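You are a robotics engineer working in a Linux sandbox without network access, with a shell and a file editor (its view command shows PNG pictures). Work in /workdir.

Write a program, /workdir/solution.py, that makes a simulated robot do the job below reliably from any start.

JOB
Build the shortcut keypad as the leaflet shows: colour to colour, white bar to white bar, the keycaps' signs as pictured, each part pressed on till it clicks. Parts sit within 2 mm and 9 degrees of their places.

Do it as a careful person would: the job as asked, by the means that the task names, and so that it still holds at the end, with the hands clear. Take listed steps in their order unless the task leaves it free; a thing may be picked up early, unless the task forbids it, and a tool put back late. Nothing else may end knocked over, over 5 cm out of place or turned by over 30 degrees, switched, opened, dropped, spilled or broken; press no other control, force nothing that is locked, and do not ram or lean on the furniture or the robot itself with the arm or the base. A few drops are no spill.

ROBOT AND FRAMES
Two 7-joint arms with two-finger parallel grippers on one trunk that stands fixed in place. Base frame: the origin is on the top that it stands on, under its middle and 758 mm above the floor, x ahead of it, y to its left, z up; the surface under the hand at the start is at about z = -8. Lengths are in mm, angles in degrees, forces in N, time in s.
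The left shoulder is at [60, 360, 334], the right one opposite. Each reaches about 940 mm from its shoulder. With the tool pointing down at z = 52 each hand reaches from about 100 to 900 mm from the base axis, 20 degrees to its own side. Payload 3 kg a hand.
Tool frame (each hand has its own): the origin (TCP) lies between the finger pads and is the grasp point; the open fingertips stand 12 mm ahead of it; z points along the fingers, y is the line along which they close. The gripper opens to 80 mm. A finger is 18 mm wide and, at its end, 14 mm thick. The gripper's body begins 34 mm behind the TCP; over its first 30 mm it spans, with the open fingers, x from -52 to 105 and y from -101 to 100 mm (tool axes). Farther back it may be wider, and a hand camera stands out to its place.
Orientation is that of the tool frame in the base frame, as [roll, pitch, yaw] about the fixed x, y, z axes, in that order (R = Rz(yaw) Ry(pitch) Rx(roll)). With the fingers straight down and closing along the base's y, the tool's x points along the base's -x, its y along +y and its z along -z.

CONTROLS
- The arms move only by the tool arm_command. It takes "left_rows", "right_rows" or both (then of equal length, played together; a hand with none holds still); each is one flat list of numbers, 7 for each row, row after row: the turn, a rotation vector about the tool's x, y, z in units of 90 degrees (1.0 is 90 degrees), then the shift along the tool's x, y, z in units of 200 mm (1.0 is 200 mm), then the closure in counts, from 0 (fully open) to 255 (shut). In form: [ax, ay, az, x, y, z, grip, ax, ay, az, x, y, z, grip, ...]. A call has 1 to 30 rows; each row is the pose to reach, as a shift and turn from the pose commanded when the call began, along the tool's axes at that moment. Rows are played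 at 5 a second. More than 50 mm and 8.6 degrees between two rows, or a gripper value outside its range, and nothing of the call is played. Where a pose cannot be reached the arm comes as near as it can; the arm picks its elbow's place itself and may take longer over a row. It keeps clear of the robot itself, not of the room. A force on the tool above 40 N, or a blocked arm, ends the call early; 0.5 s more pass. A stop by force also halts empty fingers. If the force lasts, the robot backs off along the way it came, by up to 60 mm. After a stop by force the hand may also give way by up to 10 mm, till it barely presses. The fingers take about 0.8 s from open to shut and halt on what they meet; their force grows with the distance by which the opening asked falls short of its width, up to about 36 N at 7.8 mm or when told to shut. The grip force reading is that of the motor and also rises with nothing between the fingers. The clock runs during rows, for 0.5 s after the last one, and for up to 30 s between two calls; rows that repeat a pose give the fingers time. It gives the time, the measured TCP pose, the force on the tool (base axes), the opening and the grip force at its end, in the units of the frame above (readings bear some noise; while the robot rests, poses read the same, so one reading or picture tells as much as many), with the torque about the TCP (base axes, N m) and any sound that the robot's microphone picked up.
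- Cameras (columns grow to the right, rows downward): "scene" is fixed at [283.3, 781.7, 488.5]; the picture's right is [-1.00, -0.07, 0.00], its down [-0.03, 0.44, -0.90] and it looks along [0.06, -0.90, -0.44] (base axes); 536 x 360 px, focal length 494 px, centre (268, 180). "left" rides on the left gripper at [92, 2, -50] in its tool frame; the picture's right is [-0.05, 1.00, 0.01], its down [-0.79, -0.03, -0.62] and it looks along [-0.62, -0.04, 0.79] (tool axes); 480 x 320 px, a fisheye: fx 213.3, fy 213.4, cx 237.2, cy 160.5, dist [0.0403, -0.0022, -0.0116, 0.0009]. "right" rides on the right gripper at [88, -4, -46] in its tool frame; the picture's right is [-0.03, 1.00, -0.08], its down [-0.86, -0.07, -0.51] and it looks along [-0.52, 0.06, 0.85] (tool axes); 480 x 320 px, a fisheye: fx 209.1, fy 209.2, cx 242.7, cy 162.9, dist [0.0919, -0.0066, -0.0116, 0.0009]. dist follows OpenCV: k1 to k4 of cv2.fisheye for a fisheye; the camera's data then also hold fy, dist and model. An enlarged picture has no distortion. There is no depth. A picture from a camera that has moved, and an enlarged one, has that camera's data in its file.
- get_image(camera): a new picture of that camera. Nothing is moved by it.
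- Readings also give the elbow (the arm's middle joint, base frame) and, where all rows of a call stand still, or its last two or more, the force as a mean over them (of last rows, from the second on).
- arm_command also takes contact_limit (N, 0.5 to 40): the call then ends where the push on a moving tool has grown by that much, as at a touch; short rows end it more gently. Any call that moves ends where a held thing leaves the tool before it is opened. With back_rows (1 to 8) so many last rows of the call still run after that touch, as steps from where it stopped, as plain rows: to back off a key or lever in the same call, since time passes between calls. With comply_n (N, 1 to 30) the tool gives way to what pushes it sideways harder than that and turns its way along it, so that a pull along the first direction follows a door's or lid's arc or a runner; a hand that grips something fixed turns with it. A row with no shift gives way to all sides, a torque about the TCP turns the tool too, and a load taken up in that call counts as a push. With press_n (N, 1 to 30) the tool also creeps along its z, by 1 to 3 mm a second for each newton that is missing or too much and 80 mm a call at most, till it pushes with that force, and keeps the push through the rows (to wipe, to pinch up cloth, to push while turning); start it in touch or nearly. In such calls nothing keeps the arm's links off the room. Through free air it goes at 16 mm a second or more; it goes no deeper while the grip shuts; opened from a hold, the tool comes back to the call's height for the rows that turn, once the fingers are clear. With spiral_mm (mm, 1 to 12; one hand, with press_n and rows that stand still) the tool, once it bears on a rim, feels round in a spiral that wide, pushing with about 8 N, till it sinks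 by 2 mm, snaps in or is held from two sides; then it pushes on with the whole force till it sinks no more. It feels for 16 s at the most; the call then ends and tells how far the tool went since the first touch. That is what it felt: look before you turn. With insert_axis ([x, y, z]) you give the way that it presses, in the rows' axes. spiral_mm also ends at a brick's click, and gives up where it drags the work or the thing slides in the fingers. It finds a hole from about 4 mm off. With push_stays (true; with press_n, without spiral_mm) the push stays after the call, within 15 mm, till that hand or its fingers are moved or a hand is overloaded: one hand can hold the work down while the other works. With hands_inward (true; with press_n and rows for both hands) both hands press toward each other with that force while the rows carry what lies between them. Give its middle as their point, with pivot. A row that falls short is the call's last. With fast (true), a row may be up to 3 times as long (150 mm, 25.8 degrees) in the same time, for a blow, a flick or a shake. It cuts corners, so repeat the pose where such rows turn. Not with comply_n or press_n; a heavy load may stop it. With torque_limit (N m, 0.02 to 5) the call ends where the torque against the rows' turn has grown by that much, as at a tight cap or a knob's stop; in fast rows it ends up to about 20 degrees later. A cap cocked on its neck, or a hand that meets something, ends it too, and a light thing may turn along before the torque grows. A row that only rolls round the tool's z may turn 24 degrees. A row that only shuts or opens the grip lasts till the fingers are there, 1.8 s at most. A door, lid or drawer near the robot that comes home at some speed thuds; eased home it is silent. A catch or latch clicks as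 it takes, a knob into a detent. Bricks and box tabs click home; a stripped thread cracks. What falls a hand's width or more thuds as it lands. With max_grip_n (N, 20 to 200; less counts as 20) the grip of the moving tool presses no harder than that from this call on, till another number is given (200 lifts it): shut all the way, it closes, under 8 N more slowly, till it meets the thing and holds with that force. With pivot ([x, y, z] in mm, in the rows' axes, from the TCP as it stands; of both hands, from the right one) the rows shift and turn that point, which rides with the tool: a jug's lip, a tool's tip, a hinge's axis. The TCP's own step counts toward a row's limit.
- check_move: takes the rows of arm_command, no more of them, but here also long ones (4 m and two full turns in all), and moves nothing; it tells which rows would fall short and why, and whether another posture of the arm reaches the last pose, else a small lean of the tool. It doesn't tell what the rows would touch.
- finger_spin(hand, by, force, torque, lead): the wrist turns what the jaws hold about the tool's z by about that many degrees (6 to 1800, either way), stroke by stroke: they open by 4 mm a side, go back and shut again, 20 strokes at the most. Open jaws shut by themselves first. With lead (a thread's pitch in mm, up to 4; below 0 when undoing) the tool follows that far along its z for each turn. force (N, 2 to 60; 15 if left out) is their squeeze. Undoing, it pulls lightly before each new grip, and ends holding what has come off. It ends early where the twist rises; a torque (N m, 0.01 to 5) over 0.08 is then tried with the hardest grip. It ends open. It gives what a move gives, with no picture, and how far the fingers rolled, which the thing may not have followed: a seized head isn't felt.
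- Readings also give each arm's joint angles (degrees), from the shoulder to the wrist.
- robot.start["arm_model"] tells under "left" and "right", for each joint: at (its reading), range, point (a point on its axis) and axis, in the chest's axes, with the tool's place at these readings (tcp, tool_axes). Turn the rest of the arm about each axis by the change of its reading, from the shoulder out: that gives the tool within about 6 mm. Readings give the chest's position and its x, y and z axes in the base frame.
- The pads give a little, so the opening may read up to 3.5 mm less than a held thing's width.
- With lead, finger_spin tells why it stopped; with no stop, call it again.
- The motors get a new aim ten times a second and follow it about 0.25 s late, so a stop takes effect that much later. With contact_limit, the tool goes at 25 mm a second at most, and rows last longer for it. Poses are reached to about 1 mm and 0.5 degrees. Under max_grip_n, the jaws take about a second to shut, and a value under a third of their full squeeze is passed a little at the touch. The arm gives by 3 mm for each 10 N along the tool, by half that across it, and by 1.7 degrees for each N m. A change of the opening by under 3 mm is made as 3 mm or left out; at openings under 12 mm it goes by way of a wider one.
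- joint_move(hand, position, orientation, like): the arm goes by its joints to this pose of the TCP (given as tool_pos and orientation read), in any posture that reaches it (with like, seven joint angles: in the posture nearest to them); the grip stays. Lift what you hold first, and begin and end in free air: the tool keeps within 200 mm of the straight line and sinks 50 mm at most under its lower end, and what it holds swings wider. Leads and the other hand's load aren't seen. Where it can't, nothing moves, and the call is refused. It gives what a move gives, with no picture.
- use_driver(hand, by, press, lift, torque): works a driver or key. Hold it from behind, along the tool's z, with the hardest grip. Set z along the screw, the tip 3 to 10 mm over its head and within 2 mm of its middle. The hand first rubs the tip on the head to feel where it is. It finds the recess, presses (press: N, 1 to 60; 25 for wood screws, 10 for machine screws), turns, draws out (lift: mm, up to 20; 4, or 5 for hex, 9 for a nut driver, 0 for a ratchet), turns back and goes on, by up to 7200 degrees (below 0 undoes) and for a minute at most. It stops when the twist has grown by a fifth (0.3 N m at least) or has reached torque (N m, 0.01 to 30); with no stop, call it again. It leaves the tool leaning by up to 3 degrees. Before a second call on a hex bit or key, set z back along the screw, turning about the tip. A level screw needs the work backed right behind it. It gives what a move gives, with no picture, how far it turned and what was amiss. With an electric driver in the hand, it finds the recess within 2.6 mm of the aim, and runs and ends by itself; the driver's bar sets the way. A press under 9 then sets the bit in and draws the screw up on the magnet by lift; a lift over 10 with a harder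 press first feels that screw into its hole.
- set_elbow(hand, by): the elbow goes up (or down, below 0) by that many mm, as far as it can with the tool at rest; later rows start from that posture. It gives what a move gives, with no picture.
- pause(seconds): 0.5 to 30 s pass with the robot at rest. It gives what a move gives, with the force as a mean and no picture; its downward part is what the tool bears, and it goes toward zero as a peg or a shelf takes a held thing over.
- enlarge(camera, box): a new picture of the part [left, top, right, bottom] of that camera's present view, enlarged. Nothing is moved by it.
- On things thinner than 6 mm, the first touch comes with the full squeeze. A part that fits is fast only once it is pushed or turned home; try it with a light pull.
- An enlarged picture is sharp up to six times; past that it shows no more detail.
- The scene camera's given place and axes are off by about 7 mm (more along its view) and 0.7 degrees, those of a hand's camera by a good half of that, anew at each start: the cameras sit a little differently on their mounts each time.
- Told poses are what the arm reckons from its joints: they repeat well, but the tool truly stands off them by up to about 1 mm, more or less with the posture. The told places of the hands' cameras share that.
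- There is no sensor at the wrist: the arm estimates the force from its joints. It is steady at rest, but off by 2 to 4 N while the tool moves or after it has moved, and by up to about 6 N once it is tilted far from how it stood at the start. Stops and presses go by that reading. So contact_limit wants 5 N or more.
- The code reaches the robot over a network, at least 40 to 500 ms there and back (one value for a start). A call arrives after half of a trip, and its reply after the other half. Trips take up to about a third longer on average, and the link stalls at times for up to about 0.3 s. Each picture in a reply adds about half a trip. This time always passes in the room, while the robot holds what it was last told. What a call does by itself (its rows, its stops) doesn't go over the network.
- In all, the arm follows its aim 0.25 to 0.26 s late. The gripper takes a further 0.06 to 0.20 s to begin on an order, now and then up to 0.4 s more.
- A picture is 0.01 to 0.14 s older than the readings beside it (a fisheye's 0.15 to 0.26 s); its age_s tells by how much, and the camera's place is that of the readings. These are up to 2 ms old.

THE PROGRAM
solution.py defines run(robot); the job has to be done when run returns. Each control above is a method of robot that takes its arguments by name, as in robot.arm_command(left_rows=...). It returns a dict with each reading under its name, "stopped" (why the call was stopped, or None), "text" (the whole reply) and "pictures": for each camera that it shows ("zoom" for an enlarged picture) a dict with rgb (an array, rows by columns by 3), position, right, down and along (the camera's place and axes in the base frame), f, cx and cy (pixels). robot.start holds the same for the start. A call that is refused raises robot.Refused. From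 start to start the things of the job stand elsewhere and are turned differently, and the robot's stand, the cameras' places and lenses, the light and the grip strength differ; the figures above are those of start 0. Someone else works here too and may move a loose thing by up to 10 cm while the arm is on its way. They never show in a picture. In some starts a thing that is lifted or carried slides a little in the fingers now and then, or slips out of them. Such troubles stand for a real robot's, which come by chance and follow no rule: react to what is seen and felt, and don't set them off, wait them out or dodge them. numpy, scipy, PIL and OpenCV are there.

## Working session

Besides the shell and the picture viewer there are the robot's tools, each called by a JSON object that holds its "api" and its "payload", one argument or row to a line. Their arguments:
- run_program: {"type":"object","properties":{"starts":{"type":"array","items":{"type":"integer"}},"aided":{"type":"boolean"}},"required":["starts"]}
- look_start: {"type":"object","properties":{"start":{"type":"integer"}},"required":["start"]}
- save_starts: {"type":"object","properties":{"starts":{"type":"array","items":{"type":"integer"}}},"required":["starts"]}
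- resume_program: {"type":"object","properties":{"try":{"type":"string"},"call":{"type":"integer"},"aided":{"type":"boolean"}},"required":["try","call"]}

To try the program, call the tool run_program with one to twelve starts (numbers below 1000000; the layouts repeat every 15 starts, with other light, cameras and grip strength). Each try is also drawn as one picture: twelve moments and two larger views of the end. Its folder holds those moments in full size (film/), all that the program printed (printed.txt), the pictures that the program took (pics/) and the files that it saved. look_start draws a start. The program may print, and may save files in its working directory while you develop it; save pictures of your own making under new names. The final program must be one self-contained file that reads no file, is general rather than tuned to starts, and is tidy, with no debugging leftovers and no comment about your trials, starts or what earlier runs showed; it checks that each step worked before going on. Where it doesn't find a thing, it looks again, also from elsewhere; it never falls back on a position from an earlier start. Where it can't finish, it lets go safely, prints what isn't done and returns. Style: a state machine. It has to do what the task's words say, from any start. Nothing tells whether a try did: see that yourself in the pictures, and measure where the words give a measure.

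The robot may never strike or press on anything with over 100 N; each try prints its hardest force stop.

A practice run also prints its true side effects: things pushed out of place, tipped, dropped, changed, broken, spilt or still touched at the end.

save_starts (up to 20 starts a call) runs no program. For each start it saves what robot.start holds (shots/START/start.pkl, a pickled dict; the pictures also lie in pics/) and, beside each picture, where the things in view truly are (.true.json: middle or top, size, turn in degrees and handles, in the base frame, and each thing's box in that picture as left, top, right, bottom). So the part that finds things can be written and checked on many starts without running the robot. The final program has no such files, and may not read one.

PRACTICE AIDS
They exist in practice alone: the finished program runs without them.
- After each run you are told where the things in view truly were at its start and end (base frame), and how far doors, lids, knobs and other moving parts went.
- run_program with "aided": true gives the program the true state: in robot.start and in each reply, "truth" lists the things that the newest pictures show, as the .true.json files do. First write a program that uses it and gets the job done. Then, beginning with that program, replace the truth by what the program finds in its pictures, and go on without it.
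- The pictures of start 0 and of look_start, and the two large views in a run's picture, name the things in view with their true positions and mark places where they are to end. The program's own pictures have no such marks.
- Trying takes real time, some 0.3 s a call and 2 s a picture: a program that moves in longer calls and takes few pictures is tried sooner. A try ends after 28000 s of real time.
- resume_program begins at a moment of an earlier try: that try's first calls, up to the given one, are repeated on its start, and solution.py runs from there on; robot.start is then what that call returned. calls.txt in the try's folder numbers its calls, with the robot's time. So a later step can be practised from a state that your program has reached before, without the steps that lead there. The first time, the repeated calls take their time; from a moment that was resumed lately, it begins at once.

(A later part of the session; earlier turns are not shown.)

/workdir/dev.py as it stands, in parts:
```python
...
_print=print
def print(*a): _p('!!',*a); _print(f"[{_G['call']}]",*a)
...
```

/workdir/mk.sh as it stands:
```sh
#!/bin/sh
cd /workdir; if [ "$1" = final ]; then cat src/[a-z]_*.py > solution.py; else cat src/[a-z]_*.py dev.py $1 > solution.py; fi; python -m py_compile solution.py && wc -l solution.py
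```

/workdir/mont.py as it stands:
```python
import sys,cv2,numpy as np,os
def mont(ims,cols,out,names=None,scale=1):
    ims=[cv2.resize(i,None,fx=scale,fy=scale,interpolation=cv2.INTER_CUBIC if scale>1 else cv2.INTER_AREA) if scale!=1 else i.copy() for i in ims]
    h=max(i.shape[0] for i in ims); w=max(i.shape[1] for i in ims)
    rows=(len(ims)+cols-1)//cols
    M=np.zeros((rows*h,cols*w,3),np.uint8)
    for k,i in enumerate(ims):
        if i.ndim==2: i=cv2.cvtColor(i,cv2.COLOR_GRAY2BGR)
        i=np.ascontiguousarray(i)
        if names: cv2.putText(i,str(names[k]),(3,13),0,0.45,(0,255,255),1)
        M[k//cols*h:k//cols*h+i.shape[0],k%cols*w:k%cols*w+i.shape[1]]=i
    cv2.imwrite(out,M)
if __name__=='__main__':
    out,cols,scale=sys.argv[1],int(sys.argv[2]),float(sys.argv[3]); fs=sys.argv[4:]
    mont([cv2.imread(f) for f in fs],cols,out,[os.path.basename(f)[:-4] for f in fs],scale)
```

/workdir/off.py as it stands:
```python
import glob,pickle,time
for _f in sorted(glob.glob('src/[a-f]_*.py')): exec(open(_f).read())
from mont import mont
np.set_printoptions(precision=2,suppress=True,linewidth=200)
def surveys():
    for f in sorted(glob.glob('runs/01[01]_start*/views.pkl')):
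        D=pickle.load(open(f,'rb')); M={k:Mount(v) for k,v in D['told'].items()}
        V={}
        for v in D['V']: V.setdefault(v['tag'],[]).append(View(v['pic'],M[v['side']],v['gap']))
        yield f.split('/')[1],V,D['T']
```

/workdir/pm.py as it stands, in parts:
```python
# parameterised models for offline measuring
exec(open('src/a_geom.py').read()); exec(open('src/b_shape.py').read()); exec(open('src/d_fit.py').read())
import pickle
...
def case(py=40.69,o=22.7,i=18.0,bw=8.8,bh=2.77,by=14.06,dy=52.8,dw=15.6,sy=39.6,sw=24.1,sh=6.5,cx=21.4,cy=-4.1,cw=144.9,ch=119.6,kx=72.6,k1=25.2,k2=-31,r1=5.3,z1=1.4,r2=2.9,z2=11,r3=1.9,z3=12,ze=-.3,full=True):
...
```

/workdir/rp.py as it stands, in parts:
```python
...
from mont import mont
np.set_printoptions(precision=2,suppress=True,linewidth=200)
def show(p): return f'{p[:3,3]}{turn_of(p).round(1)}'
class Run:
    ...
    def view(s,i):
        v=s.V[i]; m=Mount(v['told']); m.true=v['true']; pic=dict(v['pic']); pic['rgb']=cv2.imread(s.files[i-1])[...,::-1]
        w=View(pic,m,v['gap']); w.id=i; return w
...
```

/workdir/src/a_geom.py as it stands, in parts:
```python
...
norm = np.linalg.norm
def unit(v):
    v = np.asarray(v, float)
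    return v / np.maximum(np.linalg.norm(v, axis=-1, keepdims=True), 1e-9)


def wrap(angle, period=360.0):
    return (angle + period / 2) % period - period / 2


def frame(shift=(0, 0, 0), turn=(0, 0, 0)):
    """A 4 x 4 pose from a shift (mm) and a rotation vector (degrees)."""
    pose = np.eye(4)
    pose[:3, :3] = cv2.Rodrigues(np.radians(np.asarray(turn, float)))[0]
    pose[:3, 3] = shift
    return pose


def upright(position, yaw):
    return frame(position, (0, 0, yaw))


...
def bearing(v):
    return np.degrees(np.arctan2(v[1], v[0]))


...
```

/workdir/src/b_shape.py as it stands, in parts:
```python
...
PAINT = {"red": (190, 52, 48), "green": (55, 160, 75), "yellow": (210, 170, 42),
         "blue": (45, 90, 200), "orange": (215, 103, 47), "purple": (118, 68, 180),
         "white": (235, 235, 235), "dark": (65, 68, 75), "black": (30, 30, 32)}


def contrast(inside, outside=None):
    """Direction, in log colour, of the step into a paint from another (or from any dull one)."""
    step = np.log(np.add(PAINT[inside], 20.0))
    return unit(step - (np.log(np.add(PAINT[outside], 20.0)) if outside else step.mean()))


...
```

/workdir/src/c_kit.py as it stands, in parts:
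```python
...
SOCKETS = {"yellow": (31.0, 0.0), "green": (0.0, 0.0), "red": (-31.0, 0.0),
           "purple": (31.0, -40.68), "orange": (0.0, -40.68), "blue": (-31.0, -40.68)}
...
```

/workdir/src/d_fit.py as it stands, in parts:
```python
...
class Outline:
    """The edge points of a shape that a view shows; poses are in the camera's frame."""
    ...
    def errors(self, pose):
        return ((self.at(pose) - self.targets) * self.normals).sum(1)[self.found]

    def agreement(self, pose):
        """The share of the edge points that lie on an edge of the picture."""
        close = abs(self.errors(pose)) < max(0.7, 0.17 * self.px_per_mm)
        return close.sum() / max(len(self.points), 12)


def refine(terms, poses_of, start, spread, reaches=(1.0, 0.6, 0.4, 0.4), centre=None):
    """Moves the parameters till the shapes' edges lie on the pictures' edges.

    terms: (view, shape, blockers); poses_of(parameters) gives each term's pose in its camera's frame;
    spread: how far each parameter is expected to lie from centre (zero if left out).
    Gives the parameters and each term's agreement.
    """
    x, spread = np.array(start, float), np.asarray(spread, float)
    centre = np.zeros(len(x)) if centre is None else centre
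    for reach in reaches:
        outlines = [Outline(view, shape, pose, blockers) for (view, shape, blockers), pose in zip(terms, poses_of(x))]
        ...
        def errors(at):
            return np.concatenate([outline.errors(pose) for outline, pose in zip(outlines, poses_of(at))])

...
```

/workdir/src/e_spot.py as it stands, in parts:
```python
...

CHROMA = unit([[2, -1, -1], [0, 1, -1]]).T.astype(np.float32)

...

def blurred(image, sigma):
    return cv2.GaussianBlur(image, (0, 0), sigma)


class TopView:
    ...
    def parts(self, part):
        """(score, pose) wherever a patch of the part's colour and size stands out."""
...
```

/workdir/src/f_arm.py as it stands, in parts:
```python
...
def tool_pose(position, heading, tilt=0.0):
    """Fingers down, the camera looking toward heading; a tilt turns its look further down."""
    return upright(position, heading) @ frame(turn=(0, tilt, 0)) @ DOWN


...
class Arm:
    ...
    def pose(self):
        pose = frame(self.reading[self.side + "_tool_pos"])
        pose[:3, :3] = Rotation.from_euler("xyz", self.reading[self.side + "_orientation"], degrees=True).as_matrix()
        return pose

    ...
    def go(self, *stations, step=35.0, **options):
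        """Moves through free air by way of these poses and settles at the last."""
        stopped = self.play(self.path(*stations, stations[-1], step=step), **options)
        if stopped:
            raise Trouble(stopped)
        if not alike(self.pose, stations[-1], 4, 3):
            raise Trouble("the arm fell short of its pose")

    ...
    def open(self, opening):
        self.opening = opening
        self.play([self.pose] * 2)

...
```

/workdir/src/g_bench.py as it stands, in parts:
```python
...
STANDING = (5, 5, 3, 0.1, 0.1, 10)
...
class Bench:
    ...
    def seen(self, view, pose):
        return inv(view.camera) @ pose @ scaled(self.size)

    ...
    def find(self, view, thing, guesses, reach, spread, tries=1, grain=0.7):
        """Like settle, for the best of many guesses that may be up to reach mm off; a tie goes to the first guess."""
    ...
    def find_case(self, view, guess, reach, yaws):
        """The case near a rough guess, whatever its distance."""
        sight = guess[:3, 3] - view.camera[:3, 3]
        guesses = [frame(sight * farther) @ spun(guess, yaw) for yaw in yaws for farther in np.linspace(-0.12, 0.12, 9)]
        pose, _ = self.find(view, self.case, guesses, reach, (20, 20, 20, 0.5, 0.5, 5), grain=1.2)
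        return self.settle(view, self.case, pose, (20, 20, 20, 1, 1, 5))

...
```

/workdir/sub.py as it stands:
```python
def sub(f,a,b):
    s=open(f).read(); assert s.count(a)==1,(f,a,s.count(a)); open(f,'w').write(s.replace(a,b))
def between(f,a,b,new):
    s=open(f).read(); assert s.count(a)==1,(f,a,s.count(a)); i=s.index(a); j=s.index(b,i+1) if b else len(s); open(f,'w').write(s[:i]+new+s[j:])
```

```bash
cd /workdir && awk '/== survey/{c++} c==1' runs/015_start17/log.txt | grep -E "q=0.[4-9]|#" | head -40 | cut -c1-120; awk '/== prepare.*red keycap/{exit} /== align/{p=1} /== check/{p=0} p' runs/015_start17/log.txt | sed -e "s/'stops so far[^']*'//" -e 's/  */ /g' | cut -c1-170 | sed -n 1,125p
```

```text
      #39 12r  [298.3, -76.1, 309.4] F [0.2, 0.0, -1.7] gap 80.1 
   find v17 display q=0.68 [ 333.65 -178.33   12.03][-0.  -0.  86.4] d [ 5.04 -1.96 -3.76][-0.  -0.  86.4]
   find v19 display q=0.42 [352.12  91.56  22.43][ 0.  -0.  23.1] d [-14.49  -4.07   6.64][ 0.  -0.  23.1]
   find v20 display q=0.40 [352.12  91.52  22.55][-0.  -0.  23.1] d [ 11.51 -22.11   6.76][-0.  -0.  23.1]
   find v15 yellow switch q=0.59 [284.36   0.86  14.74][-0.  -0.  -0.9] d [ 1.75  3.23 -1.05][-0.  -0.  -0.9]
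   find v22 yellow switch q=0.49 [347.74 -38.39  16.42][-0.   0.  23.9] d [ -4.87 -10.01   0.63][-0.   0.  23.9]
   find v22 green switch q=0.76 [348.05 -38.25  15.38][ 0.  -0.  23.6] d [-0.55  2.12 -0.41][ 0.  -0.  23.6]
   find v17 red switch q=0.61 [ 265.38 -127.48   17.58][ 0.   0.  80.6] d [-3.22  0.89  1.79][ 0.   0.  80.6]
   find v15 purple switch q=0.76 [284.71 -50.94  16.7 ][  -0.    -0.  -156.2] d [0.1  1.43 0.91][  -0.    -0.  -156.2]
   find v19 orange switch q=0.54 [346.87   4.74  16.04][ -0.    0.  -40.7] d [ 2.27 -0.88  0.26][ -0.    0.  -40.7]
   find v16 blue switch q=0.75 [240.3   16.47  16.7 ][-0.   0.  83.2] d [-0.3   0.85  0.91][-0.   0.  83.2]
   find v15 yellow keycap q=0.41 [284.04   2.35  15.4 ][-0.  -0.   1.5] d [ 1.44  4.72 -0.38][-0.  -0.   1.5]
   find v17 yellow keycap q=0.70 [ 288.2  -159.92   14.28][-0.  -0.  97.4] d [ 3.59 -3.55 -1.51][-0.  -0.  97.4]
   find v15 green keycap q=0.66 [239.69 -27.53  14.25][-0.  -0.  11.3] d [ 1.09  2.84 -1.53][-0.  -0.  11.3]
   find v17 red keycap q=0.41 [ 267.45 -129.12   14.37][-0.   0.  77.1] d [-1.15 -0.74 -1.42][-0.   0.  77.1]
   find v16 red keycap q=0.88 [347.85 -78.37  13.3 ][-0.  -0.  66.4] d [ 5.25  2.01 -2.49][-0.  -0.  66.4]
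   find v15 purple keycap q=0.72 [296.44 -95.04  15.33][-0.   0.  57.6] d [ 1.84  3.34 -0.46][-0.   0.  57.6]
   find v15 purple keycap q=0.40 [249.99 -71.71  15.57][-0.   0.  40.4] d [-6.61 -5.34 -0.22][-0.   0.  40.4]
   find v15 orange keycap q=0.40 [ 230.13 -125.4    15.99][-0.   0.   4.4] d [-0.48 -7.03  0.2 ][-0.   0.   4.4]
   find v15 blue keycap q=0.53 [249.99 -71.55  16.64][  0.    0.  130.3] d [1.39 0.82 0.85][  0.    0.  130.3]
   find v18 knob q=0.45 [ 231.26 -161.42   15.91][-0.  0.  0.] d [0.65 2.95 0.12][-0.  0.  0.]
   find v17 knob q=0.61 [ 325.15 -134.63   16.03][-0. -0.  0.] d [0.54 3.75 0.24][-0. -0.  0.]
   find v18 knob q=0.45 [ 231.26 -161.42   15.91][-0.  0.  0.] d [0.65 2.95 0.12][-0.  0.  0.]
   find v17 knob q=0.61 [ 325.15 -134.63   16.03][-0. -0.  0.] d [0.54 3.75 0.24][-0. -0.  0.]
      #50 8r  [300.9, -64.1, 308.3] F [0.0, -1.1, -1.4] gap 80.1 
   find v24 orange keycap q=0.60 [ 230.64 -125.06   16.34][ 0.  -0.  -0.6] d [-2.79 -7.47  0.55][ 0.  -0.  -0.6]
   find v25 orange keycap q=0.47 [ 288.22 -159.35   16.65][-0.   0.   7.7] d [ -3.2  -11.77   0.87][-0.   0.   7.7]
   find v26 orange keycap q=0.71 [347.99 -78.28  13.04][-0.   0.  66.4] d [ -1.44 -10.69  -2.74][-0.   0.  66.4]
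   find v27 knob q=0.40 [ 230.77 -161.58   14.71][0. 0. 0.] d [-0.66  2.   -1.08][0. 0. 0.]
      #63 12r  [287.7, -85.2, 308.5] F [2.3, -0.3, 0.2] gap 80.1 
      #74 12r  [331.0, -227.6, 98.3] F [0.7, 0.8, 1.0] gap 27.5 
   find v42 display q=0.75 [ 332.06 -177.8    13.91][ 0.  -0.  86.4] d [0.43 1.62 1.87][ 0. -0. -0.]
      #76 4r  [331.5, -178.6, 47.5] F [0.8, 0.2, 0.8] gap 27.5 
   find v43 display q=0.78 [ 332.25 -178.8    14.83][ 0.   0.  86.3] d [-0.98 -0.26  0.93][ 0.   0.  -0.1]
      #78 5r  [332.4, -178.5, 46.1] F [0.5, -0.1, 1.1] gap 27.5 
      #79 10r {'contact_limit': 5} [332.5, -178.5, 34.4] F [0.1, -1.0, 1.4] gap 27.5 
      #80 2r  [332.5, -178.5, 34.5] F [0.1, -1.0, 1.3] gap 18.0 
      #81 3r  [332.4, -178.6, 56.9] F [-1.3, -0.1, -1.5] gap 18.0 
      #82 12r  [286.6, 103.9, 56.7] F [0.4, -2.1, 0.4] gap 18.0 
   find v44 case q=0.98 [322.43 118.46  11.78][  0.    0.  113.1] d [ 0.02 -0.18 -0.01][ 0. -0. -0.]
== align call 84 t=97 real=89 left display
 #85 5r [287.4, 102.3, 33.2] F [-0.4, -0.5, 0.3] gap 18.0 
 find v46 case q=1.00 [322.56 118.59 11.79][ -0. 0. 113.1] d [ 0.07 -0.18 0. ][-0. 0. 0.]
 settle v47 display q=0.86 [287.11 103.62 14. ][ -0.8 0.5 112.8] d [-0.14 0.01 -0.08][-0.1 0.6 -0.2]
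 #88 5r [287.9, 102.0, 32.3] F [-0.5, 0.0, 0.9] gap 18.0 
 #89 5r [287.9, 102.3, 32.5] F [0.6, -0.3, 0.4] gap 18.0 
 #90 5r [286.8, 102.0, 32.7] F [0.6, -0.4, -0.6] gap 18.0 
 #91 5r [288.3, 102.1, 32.5] F [-0.4, -0.7, 1.2] gap 18.0 
 #92 5r [287.4, 102.6, 32.4] F [-0.2, -1.1, 0.2] gap 18.0 
 #93 5r [287.7, 102.1, 32.1] F [-1.3, -0.1, 0.5] gap 18.0 
 CENTRE 0.16 [287.61 102.23 32.4 ] calls 6 first [-0.21 0.07] left [ 0.09 -0.13]
== press call 93 t=111 real=101 left display
 #94 5r [287.7, 102.2, 28.1] F [-0.9, 1.0, 0.2] gap 18.0 
 #95 4r [287.6, 102.0, 26.6] F [0.0, -0.1, 3.0] gap 18.0 
 #96 6r {'press_n': 28} [287.7, 102.2, 25.2] F [-5.6, 5.4, 27.1] gap 18.0 ['heard: snap']
 #97 9r [287.6, 102.2, 25.2] F [-1.8, 1.4, 4.2] gap 18.0 
 #98 2r [287.6, 102.3, 25.1] F [-1.3, -0.1, -0.2] gap 28.1 
 #99 4r [287.6, 102.0, 56.4] F [-0.2, 1.1, -1.7] gap 28.1 
== align call 113 t=139 real=127 left yellow switch
 #114 5r [311.0, 145.8, 31.6] F [0.0, -0.3, 0.9] gap 13.6 
 find v54 case q=0.94 [323.18 118.48 11.82][ -0. -0. 113.2] d [ 0.03 -0.18 0.04][-0. 0. 0.]
 settle v55 yellow switch q=0.90 [311.12 145.88 13.8 ][ -0.3 -0. 113.1] d [-0.02 -0.04 -0.01][-0. 0. -0.1]
 #117 5r [311.2, 147.1, 31.1] F [1.2, -0.5, 0.9] gap 13.6 
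 #118 5r [310.9, 146.2, 30.7] F [0.1, -0.3, 1.4] gap 13.6 
 #119 6r [311.1, 146.6, 30.6] F [-0.7, 0.7, 0.8] gap 13.6 
 CENTRE 0.16 [311.07 146.54 30.94] calls 3 first [-0.07 -0.74] left [0.03 0.06]
== press call 119 t=148 real=135 left yellow switch
 #120 5r [310.7, 146.7, 28.6] F [-5.4, 0.1, 7.1] gap 13.6 
 #121 6r {'press_n': 20, 'spiral_mm': 2} [310.3, 146.9, 24.2] F [-0.4, 0.0, 2.4] gap 13.6 ['the left tool went since the first touch: [-0.4, 0.2, -4.2]', 'heard: snap', '
 #122 2r [310.3, 146.9, 24.2] F [-0.9, 0.8, 1.4] gap 13.6 
 #123 2r [310.3, 146.9, 24.2] F [0.1, -0.7, 1.0] gap 23.6 
 #124 4r [310.3, 146.7, 57.6] F [-0.3, -0.4, -1.5] gap 23.6 
== align call 138 t=176 real=158 left green switch
 #139 5r [322.6, 119.0, 31.2] F [-0.3, 0.0, 0.3] gap 13.6 
 find v62 case q=0.90 [322.35 118.78 11.79][ -0. -0. 113.3] d [-0.05 0.08 0. ][-0. 0. 0.]
 settle v63 green switch q=0.98 [322.28 119.17 14.16][ -0.4 0.4 113. ] d [ 0.11 -0. 0.13][ 0. 0.2 -0.1]
 #142 5r [322.2, 118.5, 29.5] F [0.2, 0.5, 0.3] gap 13.6 
 #143 6r [322.7, 118.4, 30.9] F [-1.2, -0.8, 0.5] gap 13.6 
 #144 5r [322.6, 119.1, 30.6] F [-0.3, 0.0, 0.0] gap 13.6 
 #145 5r [322.4, 118.5, 29.7] F [-0.5, 0.3, 1.3] gap 13.6 
 CENTRE 0.16 [322.57 118.61 30.13] calls 4 first [0.03 0.39] left [-0.17 -0.11]
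== press call 145 t=187 real=166 left green switch
 #146 5r [322.5, 118.6, 25.7] F [-0.2, -0.9, 0.4] gap 13.6 
 #147 3r [322.5, 118.6, 25.6] F [-0.6, -0.4, 3.6] gap 13.6 
 #148 6r {'press_n': 28} [322.0, 118.8, 23.8] F [-1.0, 0.9, 2.4] gap 13.6 ['heard: snap', , 'stopped in row 5 (left hand): the force on the tool passed its limit at 47 N 
 #149 2r [322.0, 118.8, 23.8] F [-1.0, 0.7, 1.2] gap 13.6 []
 #150 2r [322.0, 118.7, 24.1] F [-0.1, 0.0, 0.0] gap 23.6 []
 #151 4r [321.9, 119.1, 56.8] F [0.9, 0.1, -1.7] gap 23.6 []
== align call 165 t=212 real=188 left red switch
 #166 5r [334.8, 90.3, 32.8] F [-0.3, -0.8, 1.4] gap 13.6 []
 find v70 case q=0.97 [321.89 119.11 11.8 ][ 0. -0. 113.2] d [0.04 0.11 0.01][-0. -0. -0.]
 settle v71 red switch q=0.97 [334.28 91.44 14. ][ 0.3 -0. 113. ] d [-0.08 -0.02 -0.02][ 0. 0. -0.1]
 #169 5r [334.6, 90.2, 32.3] F [0.0, -0.6, 1.6] gap 13.6 []
 #170 5r [334.3, 89.6, 31.8] F [0.3, 0.1, 1.1] gap 13.6 []
 #171 5r [334.1, 91.3, 31.5] F [-0.2, -0.1, 0.5] gap 13.6 []
 #172 6r [334.4, 89.9, 31.1] F [-0.4, -0.1, 1.2] gap 13.6 []
 #173 6r [334.3, 90.8, 32.6] F [0.0, -1.0, 0.8] gap 13.6 []
 #174 5r [334.2, 89.3, 31.6] F [1.2, -0.5, 0.6] gap 13.6 []
 #175 6r [334.5, 91.0, 31.6] F [-0.1, -0.6, 0.2] gap 13.6 []
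 #176 6r [334.4, 90.1, 32.2] F [-0.6, -0.5, 0.7] gap 13.6 []
 CENTRE 0.16 [334.37 90.34 31.81] calls 8 first [ 0.43 -0.04] left [ 0.03 -0.24]
== press call 176 t=231 real=203 left red switch
 #177 6r [334.4, 90.5, 29.2] F [-2.7, 0.3, 6.2] gap 13.6 []
 #178 6r {'press_n': 20, 'spiral_mm': 2} [334.5, 90.9, 25.9] F [-1.2, -0.1, 1.9] gap 13.6 ['the left tool went since the first touch: [0.1, 0.4, -3.4]', 'heard: snap', , 
 #179 2r [334.5, 90.9, 25.9] F [-1.7, -0.3, 1.7] gap 13.6 []
 #180 2r [334.5, 90.9, 25.9] F [-0.5, -0.7, 1.4] gap 23.6 []
 #181 4r [335.0, 90.8, 57.0] F [0.5, 0.4, -1.4] gap 23.6 []
== align call 195 t=256 real=224 left purple switch
 #196 5r [346.8, 162.5, 31.7] F [0.1, 0.0, 1.0] gap 13.6 []
 find v78 case q=0.70 [322.28 119.67 11.76][ 0. -0. 113.4] d [ 0.3 0. -0.02][-0. -0. -0.]
 settle v79 purple switch q=0.97 [346.98 162.75 14.01][ 0.3 0. 113.3] d [0.02 0.07 0. ][ 0.2 -0.1 0. ]
 #199 5r [347.5, 163.4, 30.5] F [0.1, -1.0, 1.1] gap 13.6 []
 #200 5r [346.2, 162.8, 30.1] F [-1.2, -0.1, 0.7] gap 13.6 []
 #201 6r [346.7, 162.7, 30.4] F [0.9, -0.6, 0.2] gap 13.6 []
 #202 5r [346.7, 164.0, 30.2] F [0.6, -0.9, 1.5] gap 13.6 []
 #203 6r [346.7, 162.7, 30.4] F [0.2, -0.2, 0.5] gap 13.6 []
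 #204 5r [346.6, 163.4, 30.6] F [0.1, 0.2, 1.1] gap 13.6 []
 #205 5r [347.1, 162.7, 30.4] F [-0.2, -0.7, 0.1] gap 13.6 []
 #206 5r [346.8, 163.1, 30.9] F [0.0, -0.8, 1.2] gap 13.6 []
 CENTRE 0.16 [346.76 163.12 30.43] calls 8 first [ 0.04 -0.62] left [ 0.04 -0.02]
== press call 206 t=275 real=238 left purple switch
 #207 6r [346.5, 163.3, 25.8] F [0.1, -0.6, 2.2] gap 13.6 []
 #208 3r [346.6, 163.3, 25.8] F [0.5, -0.3, 4.3] gap 13.6 []
 #209 6r {'press_n': 28} [346.6, 163.5, 23.8] F [-2.0, 1.6, 24.7] gap 13.8 ['heard: snap', ]
 #210 9r [346.5, 163.4, 24.2] F [0.5, -2.2, -1.4] gap 13.8 []
 #211 2r [346.2, 163.2, 24.9] F [0.0, -1.4, -0.2] gap 23.6 []
 #212 4r [346.8, 163.8, 56.4] F [-1.2, -0.2, -0.9] gap 23.6 []
== align call 227 t=305 real=265 left orange switch
 #228 5r [358.8, 134.8, 30.8] F [-0.4, 0.4, 0.8] gap 13.6 []
 find v86 case q=0.95 [322.26 119.49 11.83][ -0. 0. 113.5] d [ 0.19 -0.16 0.04][ 0. 0. -0.]
 settle v87 orange switch q=0.98 [358.62 135.2 13.2 ][ -0.5 0.3 113.5] d [0.03 0. 0.13][-0. 0.5 -0.1]
 #231 5r [358.8, 134.8, 31.3] F [-0.4, -1.0, -0.8] gap 13.6 []
 #232 5r [359.3, 134.9, 30.4] F [-0.3, -0.8, 0.2] gap 13.6 []
 #233 6r [358.9, 135.3, 31.3] F [-0.1, -0.5, -0.1] gap 13.6 []
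 #234 5r [358.9, 135.4, 30.0] F [0.4, -0.1, 0.6] gap 13.6 []
 #235 6r [359.4, 134.7, 31.5] F [-0.2, -1.2, 0.3] gap 13.6 []
 #236 5r [358.3, 135.0, 30.0] F [-0.5, 0.0, 0.4] gap 13.6 []
 #237 6r [359.2, 135.1, 30.7] F [-0.4, -0.4, 1.4] gap 13.6 []
 CENTRE 0.16 [359.06 135.08 30.67] calls 7 first [-0.26 -0.28] left [0.14 0.02]
== press call 237 t=322 real=277 left orange switch
 #238 6r [358.8, 135.3, 26.0] F [-0.1, 0.1, 0.8] gap 13.6 []
 #239 3r [359.5, 135.1, 25.9] F [0.1, 1.3, 3.9] gap 13.6 []
 #240 6r {'press_n': 28} [359.4, 135.2, 23.7] F [1.5, -0.2, 0.3] gap 13.6 ['heard: snap', , 'stopped in row 6 (left hand): the force on the tool passed its limit at 48 N 
 #241 2r [359.4, 135.2, 23.8] F [2.2, 0.4, 1.1] gap 13.6 []
 #242 2r [359.3, 135.1, 24.0] F [1.5, 0.2, 1.6] gap 23.5 []
 #243 4r [359.5, 135.2, 56.5] F [-0.1, -0.2, -0.5] gap 23.6 []
== align call 258 t=348 real=300 left blue switch
 #259 5r [371.5, 107.1, 31.1] F [0.1, 0.2, 0.6] gap 13.6 []
 find v94 case q=0.90 [322.41 119.67 11.82][ -0. 0. 113.6] d [0.24 0.17 0.03][0. 0. 0.]
 settle v95 blue switch q=0.99 [371.07 107.85 13.94][ -0.1 -0.5 113.8] d [-0.12 -0.04 -0.06][-0.1 0. 0.1]
 #262 5r [371.4, 107.4, 29.3] F [-1.3, -0.6, 0.8] gap 13.6 []
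 #263 6r [371.7, 107.6, 30.6] F [-0.2, -0.2, 0.1] gap 13.6 []
 #264 5r [370.9, 107.8, 30.8] F [-0.1, -2.2, 0.9] gap 13.6 []
 #265 5r [371.2, 106.7, 29.6] F [1.2, -0.9, -0.2] gap 13.6 []
 #266 6r [371.6, 108.0, 30.0] F [-0.3, 0.6, 1.5] gap 13.6 []
 #267 5r [371.4, 107.8, 30.4] F [0.0, 0.3, 0.6] gap 13.6 []
 CENTRE 0.16 [371.3 107.57 30.11] calls 6 first [ 0.2 -0.47] left [0.1 0.23]
== press call 267 t=362 real=311 left blue switch
 #268 6r [371.2, 107.9, 25.8] F [-0.6, 0.1, 0.9] gap 13.6 []
 #269 3r [371.3, 107.7, 25.1] F [-2.7, 1.4, 11.5] gap 13.6 []
 #270 6r {'press_n': 28} [371.1, 107.9, 23.8] F [-5.8, 2.9, 29.1] gap 13.6 ['heard: snap', ]
 #271 9r [371.1, 107.9, 23.8] F [0.6, -1.7, 1.3] gap 13.6 []
 #272 2r [371.1, 107.9, 23.8] F [-0.4, -0.2, 0.3] gap 23.6 [, 'stopped in row 2 (left hand): the force on the tool passed its limit at 40 N (the readings are from after t
 #273 4r [370.9, 108.3, 56.7] F [0.7, 0.4, 0.0] gap 23.6 []
== align call 287 t=390 real=340 left yellow keycap
```

```bash
cd /workdir && cat t3.py | head -50; ls runs; python - <<'EOF'
exec(open('off.py').read())
for n,V,T in surveys():
    print(n,{k:len(v) for k,v in V.items()}, type(T))
print(T if isinstance(T,list) else list(T.items())[:3])
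EOF
```

```text
from off import *
P=leaflet_steps(); ims=[]
for n,V,T in surveys():
    t0=time.time()
    tops=[TopView(v,15) for v in V['wide']]
    C=sorted([c for t in tops for c in t.cases()],key=lambda c:-c[0]); t=T['keypad case']; g=upright(t['centre'],t['yaw'])@frame((-21.4,4.1,0))
    print(n,[(round(float(s),2),round(norm((p-g)[:2,3])),round(wrap(yaw_of(p)-t['yaw']))) for s,p in C[:4]],round(time.time()-t0,1))
    for tops in ([TopView(v,28) for v in V['wide']],[TopView(v,28) for v in V['board']]):
      s=''
      for p in P[:7]+P[-1:]:
        C=sorted([c for t in tops for c in t.parts(p)],key=lambda c:-c[0])
        C=[c for i,c in enumerate(C) if all(norm((c[1]-d[1])[:2,3])>15 for d in C[:i]) and norm(c[1][:2,3]-T['keypad case']['centre'][:2])>75]
        rk=[]
        for k,t in T.items():
            if (p.colour or p.kind) in k:
                r=[i for i,c in enumerate(C) if norm(c[1][:2,3]-t['centre'][:2])<16]
                rk.append(r[0] if r else -1)
        s+=f'{p.name[:3]} {sorted(rk)} {(C[max(rk)][0] if C else 0):.2f}/{max([0]+[c[0] for i,c in enumerate(C) if i not in rk]):.2f} '
      print('   ',s)
    t0=time.time(); pts=stereo_points(V['stereo']); print('   stereo',len(pts),round(time.time()-t0,1))
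    im=np.zeros((480,600,3),np.uint8); pts=pts[np.argsort(pts[:,2])]
    col=cv2.applyColorMap(np.uint8(np.sqrt(np.clip((pts[:,2]+15)/300,0,1))*255)[:,None],cv2.COLORMAP_JET)[:,0]
    for p,c in zip(pts,col): cv2.circle(im,(int(300+p[1]*.6),int(30+p[0]*.6)),1,c.tolist(),-1)
    ims.append(im)
mont(ims,3,'v/a.png')
002_start12
003_start12
004_start12
006_start13
007_start13
008_start13
009_start13
010_start3
010_start9
011_start15
011_start16
011_start17
011_start18
011_start19
011_start20
011_start21
011_start22
011_start23
011_start24
012_start17
013_start17
014_start17
015_start17
010_start3 {'wide': 3, 'stereo': 4, 'board': 1, 'case': 1, 'x': 2} <class 'dict'>
010_start9 {'wide': 3, 'stereo': 4, 'board': 1, 'case': 1, 'x': 2} <class 'dict'>
011_start15 {'wide': 3, 'stereo': 4, 'leaf': 2, 'board': 1, 'case': 1} <class 'dict'>
011_start16 {'wide': 3, 'stereo': 4, 'leaf': 2, 'board': 1, 'case': 1} <class 'dict'>
011_start17 {'wide': 3, 'stereo': 4, 'leaf': 2, 'board': 1, 'case': 1} <class 'dict'>
011_start18 {'wide': 3, 'stereo': 4, 'leaf': 2, 'board': 1, 'case': 1} <class 'dict'>
011_start19 {'wide': 3, 'stereo': 4, 'leaf': 2, 'board': 1, 'case': 1} <class 'dict'>
011_start20 {'wide': 3, 'stereo': 4, 'leaf': 2, 'board': 1, 'case': 1} <class 'dict'>
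011_start21 {'wide': 3, 'stereo': 4, 'leaf': 2, 'board': 1, 'case': 1} <class 'dict'>
011_start22 {'wide': 3, 'stereo': 4, 'leaf': 2, 'board': 1, 'case': 1} <class 'dict'>
011_start23 {'wide': 3, 'stereo': 4, 'leaf': 2, 'board': 1, 'case': 1} <class 'dict'>
[('keypad case', {'name': 'keypad case', 'centre': [333.0, 96.0, 8.0], 'size': [141.0, 117.0, 31.0], 'yaw': 19.0, 'tilt': 0, 'foot_top_z': [-7.0, 24.0]}), ('red key switch', {'name': 'red key switch', 'centre': [216.0, -218.0, 23.0], 'size': [15.0, 15.0, 15.0], 'yaw': -14.0, 'tilt': 0, 'foot_top_z': [16.0, 30.0]}), ('red keycap', {'name': 'red keycap', 'centre': [315.0, -116.0, 21.0], 'size': [17.0, 17.0, 11.0], 'yaw': -61.0, 'tilt': 0, 'foot_top_z': [16.0, 26.0]})]
```

```bash
cd /workdir && python - <<'EOF'
from sub import *
between('src/d_fit.py','    def agreement(self, pose):','\n\ndef refine','''    def agreement(self, pose):
        """The share of the edge points that lie on an edge of the picture; small marks weigh more."""
        close = abs(self.errors(pose)) < max(0.8, 0.2 * self.px_per_mm)
        weights = np.maximum(np.bincount(self.tint), 10.0)[self.tint] ** -0.7
        return weights[self.found][close].sum() / max(weights.sum(), 2)

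    def chroma(self, colour):
        """The colour that the picture has just inside the edges of this paint."""
        painted = np.array([tint is not None and tint[0] == colour for tint in self.tints])[self.tint]
        inside = (self.pixels + 1.2 * self.px_per_mm * self.normals)[painted]
        columns, rows = np.clip(np.rint(inside), 0, self.view.size - 1).astype(int).T
        return np.median(self.view.log[rows, columns] @ CHROMA, axis=0) if len(inside) else np.zeros(2)
''')
between('src/e_spot.py','CHROMA = unit','def blurred','')
sub('src/b_shape.py','''"black": (30, 30, 32)}

''','''"black": (30, 30, 32)}
CHROMA = unit([[2, -1, -1], [0, 1, -1]]).T.astype(np.float32)


def chroma_of(colour):
    return 0.8 * np.log(np.add(PAINT[colour], 20.0)) @ CHROMA

''')
EOF
cat > t5.py <<'EOF'
exec(open('rp.py').read()); exec(open('off.py').read().split('linewidth=200)')[1])
print('nominal',{c:round(bearing(chroma_of(c))) for c in SOCKETS})
for n,V,T in surveys():
    b=Bench(); t=T['keypad case']; b.size=t['size'][0]/144.9; b.level=t['foot_top_z'][0]+19.5
    g=upright((*t['centre'][:2],b.level),t['yaw'])@frame((-21.4,4.1,0)); v=V['case'][0]
    p,q=b.find_case(v,g,15,(0,)); o=Outline(v,b.case.shape,b.seen(v,p)); ref={c:bearing(o.chroma(c)) for c in SOCKETS}
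    print(n,'mean',v.rgb.mean().round(),'case q %.2f'%q,{c:round(wrap(r-bearing(chroma_of(c)))) for c,r in ref.items()},'white',o.chroma('white'))
    s=''; v=V['board'][0]
    for p in b.parts[1:13]:
        t=T.get(p.name.replace('switch','key switch'))
        if not t: continue
        ps,q=b.find(v,p,[upright((*t['centre'][:2],t['foot_top_z'][0]),t['yaw'])],12,STANDING,1,.8)
        o=Outline(v,p.shape,b.seen(v,ps)); c=o.chroma(p.colour); s+=f'{p.colour[0]}{wrap(bearing(c)-bearing(chroma_of(p.colour))):+.0f}/{norm(c):.1f} q{q:.2f}  '
    print('   ',round(o.px_per_mm,1),s)
EOF
python t5.py
```

```text
nominal {'yellow': 52, 'green': 135, 'red': 3, 'purple': -87, 'orange': 29, 'blue': -145}
010_start3 mean 82.0 case q 0.99 {'yellow': 4, 'green': 17, 'red': -4, 'purple': -9, 'orange': 5, 'blue': 2} white [-0.14 -0.1 ]
    1.4 y-5/0.6 q0.42  g-6/0.3 q0.70  r-9/0.6 q0.60  p-7/0.4 q0.75  o-3/0.6 q0.51  b+10/0.5 q0.74  y+0/0.8 q0.74  g-8/0.4 q0.99  r+3/0.8 q0.92  p-1/0.5 q1.00  o+4/0.7 q0.77  b+11/0.5 q0.96  
010_start9 mean 56.0 case q 1.00 {'yellow': 4, 'green': 10, 'red': -4, 'purple': -10, 'orange': 5, 'blue': -1} white [-0.13 -0.07]
    1.4 y-2/0.7 q0.50  g-13/0.3 q0.74  r+2/0.5 q0.67  p-2/0.4 q0.61  o+2/0.7 q0.60  b+10/0.5 q0.65  y-1/0.7 q0.69  g-9/0.3 q0.91  r+7/0.7 q0.93  p+14/0.3 q0.93  o+5/0.7 q0.76  b+9/0.5 q0.90  
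011_start15 mean 68.0 case q 0.99 {'yellow': 5, 'green': 2, 'red': 0, 'purple': -7, 'orange': 7, 'blue': -6} white [-0.11  0.  ]
    1.4 y+0/0.7 q0.57  g-19/0.4 q0.77  r+4/0.6 q0.77  p-4/0.3 q0.80  o+8/0.6 q0.76  b-2/0.5 q0.69  y+3/0.7 q0.82  g-3/0.4 q0.72  r+12/0.7 q0.97  p+26/0.3 q0.95  o+9/0.7 q0.87  b+8/0.4 q0.97  
011_start16 mean 92.0 case q 1.00 {'yellow': 3, 'green': 4, 'red': -3, 'purple': -4, 'orange': 6, 'blue': -5} white [-0.09 -0.03]
    1.4 y-0/0.6 q0.60  g-6/0.4 q0.63  r+6/0.6 q0.70  p+2/0.3 q0.71  o+2/0.6 q0.68  b+7/0.5 q0.70  y-11/0.6 q0.78  g-9/0.4 q0.97  r+4/0.7 q0.96  p+16/0.3 q0.75  o+1/0.6 q0.76  b+6/0.5 q0.94  
011_start17 mean 68.0 case q 1.00 {'yellow': 4, 'green': 6, 'red': 5, 'purple': 0, 'orange': 8, 'blue': -1} white [-0.1  -0.02]
    1.4 y+3/0.8 q0.62  g-8/0.4 q0.76  r+4/0.7 q0.69  p+0/0.4 q0.81  o+2/0.6 q0.46  b+3/0.6 q0.79  y+2/1.0 q0.78  g-8/0.4 q0.78  r+10/0.8 q0.94  p+16/0.3 q0.80  o+6/0.8 q0.58  b+9/0.5 q0.70  
011_start18 mean 93.0 case q 0.63 {'yellow': 8, 'green': 16, 'red': 3, 'purple': -11, 'orange': 11, 'blue': 1} white [-0.16 -0.06]
    1.4 y+5/0.5 q0.30  g+3/0.3 q0.65  r+9/0.3 q0.56  p-12/0.3 q0.50  o+6/0.5 q0.53  b+5/0.5 q0.60  y+7/0.7 q0.60  g-2/0.3 q0.73  r+13/0.6 q0.69  p-3/0.3 q0.77  o+10/0.6 q0.52  b+14/0.3 q0.85  
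011_start19 mean 71.0 case q 0.97 {'yellow': 6, 'green': 3, 'red': 0, 'purple': -10, 'orange': 9, 'blue': -6} white [-0.16  0.01]
    1.5 y+8/0.7 q0.56  g-14/0.4 q0.71  r+4/0.7 q0.65  p-14/0.3 q0.71  o+7/0.5 q0.63  b+0/0.5 q0.78  y+8/0.8 q0.76  g-31/0.4 q0.70  r+12/0.7 q0.64  p-4/0.3 q0.96  o+11/0.7 q0.84  b+2/0.5 q0.69  
011_start20 mean 61.0 case q 1.00 {'yellow': 3, 'green': 9, 'red': 9, 'purple': 0, 'orange': 10, 'blue': 3} white [-0.09 -0.06]
    1.5 y-1/0.9 q0.58  g-14/0.4 q0.82  r+10/0.8 q0.79  p+9/0.4 q0.71  o+4/0.7 q0.66  b+8/0.6 q0.77  y-2/1.1 q0.84  g-34/0.3 q0.49  r+13/0.9 q1.00  p+8/0.5 q0.91  o+5/1.0 q0.76  b+17/0.4 q0.83  
011_start21 mean 68.0 case q 1.00 {'yellow': 4, 'green': 1, 'red': 3, 'purple': -2, 'orange': 10, 'blue': -4} white [-0.11 -0.  ]
    1.4 y+2/0.6 q0.59  g-3/0.4 q0.81  r+13/0.8 q0.67  p+2/0.4 q0.71  o+7/0.8 q0.47  b+4/0.6 q0.71  y+4/0.9 q0.82  g-11/0.4 q0.86  r+14/0.8 q0.99  p+0/0.5 q0.92  o+11/0.9 q0.88  b+4/0.6 q0.89  
011_start22 mean 64.0 case q 1.00 {'yellow': 4, 'green': 6, 'red': -4, 'purple': -6, 'orange': 5, 'blue': -3} white [-0.13 -0.04]
    1.4 y+5/0.9 q0.65  g+1/0.4 q0.76  r+7/0.7 q0.74  p-6/0.4 q0.80  o+9/0.7 q0.65  b+6/0.6 q0.68  y+3/0.9 q0.86  g-5/0.4 q0.81  r-1/0.7 q0.92  p-6/0.5 q0.94  o+5/0.8 q0.71  b+12/0.4 q0.81  
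011_start23 mean 55.0 case q 0.98 {'yellow': -1, 'green': 5, 'red': -3, 'purple': 2, 'orange': 2, 'blue': 3} white [-0.08 -0.07]
    1.5 y-5/0.8 q0.45  g-18/0.4 q0.65  r-6/0.7 q0.65  p+2/0.4 q0.70  o-7/0.7 q0.56  b+4/0.6 q0.69  y-5/1.0 q0.61  g-37/0.3 q0.70  r-1/0.8 q0.86  p+15/0.4 q0.92  o-1/0.8 q0.75  b+9/0.6 q0.96  
```

```bash
cd /workdir && cat > x2.py <<'EOF'
def run(robot):
    arm=Arm(robot,'left')
    for pos,hd in (((320,120,120),-60),((240,200,120),20)):
        arm.go(tool_pose(pos,hd)); R=arm.pose[:3,:3]; p0=arm.pose[:3,3].copy()
        def mv(*ds):
            arm.reading=robot.arm_command(left_rows=[float(v) for d in ds for v in (0,0,0,*(R.T@np.array(d,float)/200),0)]); return (arm.pose[:3,3]-p0).round(1)
        def show(t,L): _print(t,' '.join(f'{a:.1f},{b:.1f},{c:.1f}|' for a,b,c in L))
        show('hop',[mv((0,0,2.5),(0,0,5),(0,0,2.5),(0,0,0),(0,0,0)) for _ in range(6)])
        show('hop1',[mv((0,0,1),(0,0,0),(0,0,0)) for _ in range(5)])
        show('still',[mv((0,0,0),(0,0,0)) for _ in range(3)])
        show('x+.15',[mv((.15,0,0),(.15,0,0)) for _ in range(8)])
        show('x-.15',[mv((-.15,0,0),(-.15,0,0)) for _ in range(8)])
        show('z-.5',[mv((0,0,-.5),(0,0,-.5)) for _ in range(8)]); mv((0,0,4))
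        w=[(a*np.cos(k*np.pi/2),a*np.sin(k*np.pi/2),0) for k,a in enumerate(np.linspace(1.2,0,14))]
        show('wiggle',[mv(*w) for _ in range(5)])
        show('wig+.3',[mv(*[np.add(x,(.3,0,0)) for x in w]) for _ in range(5)])
EOF
./mk.sh x2.py
```

```text
1512 solution.py
```

{"api": "run_program", "payload": {
  "starts": [17],
  "aided": true
}}

```text
start 17: the program crashed; ended at 2 s after 1 calls; force stops 1, the hardest at 49 N; side effects: keypad leaflet is still touched; picture: runs/016_start17/film.png
truly, at the start (base frame, mm): keypad case middle [318.0, 139.0, 8.0], turned 113.0 degrees; red key switch middle [266.0, -127.0, 23.0], turned 80.0 degrees; red keycap middle [347.0, -78.0, 21.0], turned -24.0 degrees; green key switch middle [348.0, -38.0, 23.0], turned 23.0 degrees; green keycap middle [240.0, -27.0, 21.0], turned 101.0 degrees; yellow key switch middle [285.0, 1.0, 23.0], turned 1.0 degrees; yellow keycap middle [288.0, -159.0, 21.0], turned -83.0 degrees; blue key switch middle [241.0, 17.0, 23.0], turned 83.0 degrees; blue keycap middle [250.0, -71.0, 21.0], turned 130.0 degrees; orange key switch middle [348.0, 5.0, 23.0], turned -41.0 degrees; orange keycap middle [230.0, -125.0, 21.0], turned -90.0 degrees; purple key switch middle [285.0, -50.0, 23.0], turned -157.0 degrees; purple keycap middle [297.0, -94.0, 21.0], turned 147.0 degrees; volume knob middle [325.0, -134.0, 23.0], turned -13.0 degrees; volume knob middle [231.0, -161.0, 23.0], turned -87.0 degrees; display middle [332.0, -177.0, 22.0], turned 86.0 degrees
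truly, at the end (base frame, mm): keypad case middle [318.0, 139.0, 8.0], turned 113.0 degrees; red key switch middle [266.0, -127.0, 23.0], turned 80.0 degrees; red keycap middle [347.0, -78.0, 21.0], turned -24.0 degrees; green key switch middle [348.0, -38.0, 23.0], turned 23.0 degrees; green keycap middle [240.0, -27.0, 21.0], turned 101.0 degrees; yellow key switch middle [285.0, 1.0, 23.0], turned 1.0 degrees; yellow keycap middle [288.0, -159.0, 21.0], turned -83.0 degrees; blue key switch middle [241.0, 17.0, 23.0], turned 83.0 degrees; blue keycap middle [250.0, -71.0, 21.0], turned 130.0 degrees; orange key switch middle [348.0, 5.0, 23.0], turned -41.0 degrees; orange keycap middle [230.0, -125.0, 21.0], turned -90.0 degrees; purple key switch middle [285.0, -50.0, 23.0], turned -157.0 degrees; purple keycap middle [297.0, -94.0, 21.0], turned 147.0 degrees; volume knob middle [325.0, -134.0, 23.0], turned -13.0 degrees; volume knob middle [231.0, -161.0, 23.0], turned -87.0 degrees; display middle [332.0, -177.0, 22.0], turned 86.0 degrees
Traceback (most recent call last):
  File "solution.py", line 1500, in run
    arm.go(tool_pose(pos,hd)); R=arm.pose[:3,:3]; p0=arm.pose[:3,3].copy()
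    ~~~~~~^^^^^^^^^^^^^^^^^^^
  File "solution.py", line 675, in go
    raise Trouble(stopped)
<run_path>.Trouble: stopped in row 4 (left hand): the force on the tool passed its limit at 49 N (the readings are from after the stop); the commanded pose is now the measured one
```

```bash
cd /workdir && sed -i "s/    arm=Arm(robot,'left')/    J=Job(robot); J.park(); arm=J.arm; arm.go(tool_pose((300,120,500),0))/" x2.py && ./mk.sh x2.py
```

```text
1512 solution.py
```

{"api": "run_program", "payload": {
  "starts": [17],
  "aided": true
}}

```text
start 17: the program crashed; ended at 104 s after 54 calls; force stops 0; side effects: none; picture: runs/017_start17/film.png
truly, at the start (base frame, mm): keypad case middle [318.0, 139.0, 8.0], turned 113.0 degrees; red key switch middle [266.0, -127.0, 23.0], turned 80.0 degrees; red keycap middle [347.0, -78.0, 21.0], turned -24.0 degrees; green key switch middle [348.0, -38.0, 23.0], turned 23.0 degrees; green keycap middle [240.0, -27.0, 21.0], turned 101.0 degrees; yellow key switch middle [285.0, 1.0, 23.0], turned 1.0 degrees; yellow keycap middle [288.0, -159.0, 21.0], turned -83.0 degrees; blue key switch middle [241.0, 17.0, 23.0], turned 83.0 degrees; blue keycap middle [250.0, -71.0, 21.0], turned 130.0 degrees; orange key switch middle [348.0, 5.0, 23.0], turned -41.0 degrees; orange keycap middle [230.0, -125.0, 21.0], turned -90.0 degrees; purple key switch middle [285.0, -50.0, 23.0], turned -157.0 degrees; purple keycap middle [297.0, -94.0, 21.0], turned 147.0 degrees; volume knob middle [325.0, -134.0, 23.0], turned -13.0 degrees; volume knob middle [231.0, -161.0, 23.0], turned -87.0 degrees; display middle [332.0, -177.0, 22.0], turned 86.0 degrees
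truly, at the end (base frame, mm): keypad case middle [318.0, 139.0, 8.0], turned 113.0 degrees; red key switch middle [266.0, -127.0, 23.0], turned 80.0 degrees; red keycap middle [347.0, -78.0, 21.0], turned -24.0 degrees; green key switch middle [348.0, -38.0, 23.0], turned 23.0 degrees; green keycap middle [240.0, -27.0, 21.0], turned 101.0 degrees; yellow key switch middle [285.0, 1.0, 23.0], turned 1.0 degrees; yellow keycap middle [288.0, -159.0, 21.0], turned -83.0 degrees; blue key switch middle [241.0, 17.0, 23.0], turned 83.0 degrees; blue keycap middle [250.0, -71.0, 21.0], turned 130.0 degrees; orange key switch middle [348.0, 5.0, 23.0], turned -41.0 degrees; orange keycap middle [230.0, -125.0, 21.0], turned -90.0 degrees; purple key switch middle [285.0, -50.0, 23.0], turned -157.0 degrees; purple keycap middle [297.0, -94.0, 21.0], turned 147.0 degrees; volume knob middle [325.0, -134.0, 23.0], turned -13.0 degrees; volume knob middle [231.0, -161.0, 23.0], turned -87.0 degrees; display middle [332.0, -177.0, 22.0], turned 86.0 degrees
hop -0.1,0.2,0.0| -0.4,0.5,0.3| 0.0,0.8,-0.4| -0.1,0.3,-0.3| 0.2,0.3,-0.2| 0.0,0.6,-0.3|
hop1 0.1,0.5,-0.3| 0.1,0.5,-0.2| 0.2,0.5,-0.2| 0.2,0.5,-0.2| 0.2,0.4,-0.2|
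still 0.2,0.5,-0.2| 0.2,0.4,-0.2| 0.2,0.5,-0.2|
x+.15 0.2,0.4,-0.2| 0.2,0.5,-0.2| 0.2,0.5,-0.2| 0.2,0.4,-0.2| 1.0,0.4,-0.1| 1.0,0.4,-0.1| 1.0,0.4,-0.1| 1.0,0.4,-0.1|
x-.15 1.0,0.4,-0.1| 1.0,0.4,-0.1| 1.0,0.4,-0.1| 1.0,0.4,-0.1| 0.5,0.6,-0.2| 0.5,0.6,-0.2| 0.5,0.6,-0.2| 0.5,0.6,-0.2|
z-.5 0.5,0.6,-0.2| 0.5,0.3,-1.1| 0.5,0.3,-1.1| 0.6,0.3,-2.0| 0.6,0.3,-2.0| 0.6,0.2,-3.3| 0.6,0.2,-3.3| 0.5,0.3,-4.2|
wiggle 0.4,0.7,-0.3| 0.2,0.6,-0.4| 0.3,0.5,-0.4| 0.4,0.5,0.0| -0.1,0.3,-0.3|
wig+.3 0.1,0.7,-0.4| 0.4,-0.1,-0.6| 1.6,0.7,-0.2| 1.4,0.3,-0.4| 2.3,0.6,-0.3|
Traceback (most recent call last):
  File "solution.py", line 1500, in run
    arm.go(tool_pose(pos,hd)); R=arm.pose[:3,:3]; p0=arm.pose[:3,3].copy()
    ~~~~~~^^^^^^^^^^^^^^^^^^^
  File "solution.py", line 677, in go
    raise Trouble("the arm fell short of its pose")
<run_path>.Trouble: the arm fell short of its pose
```

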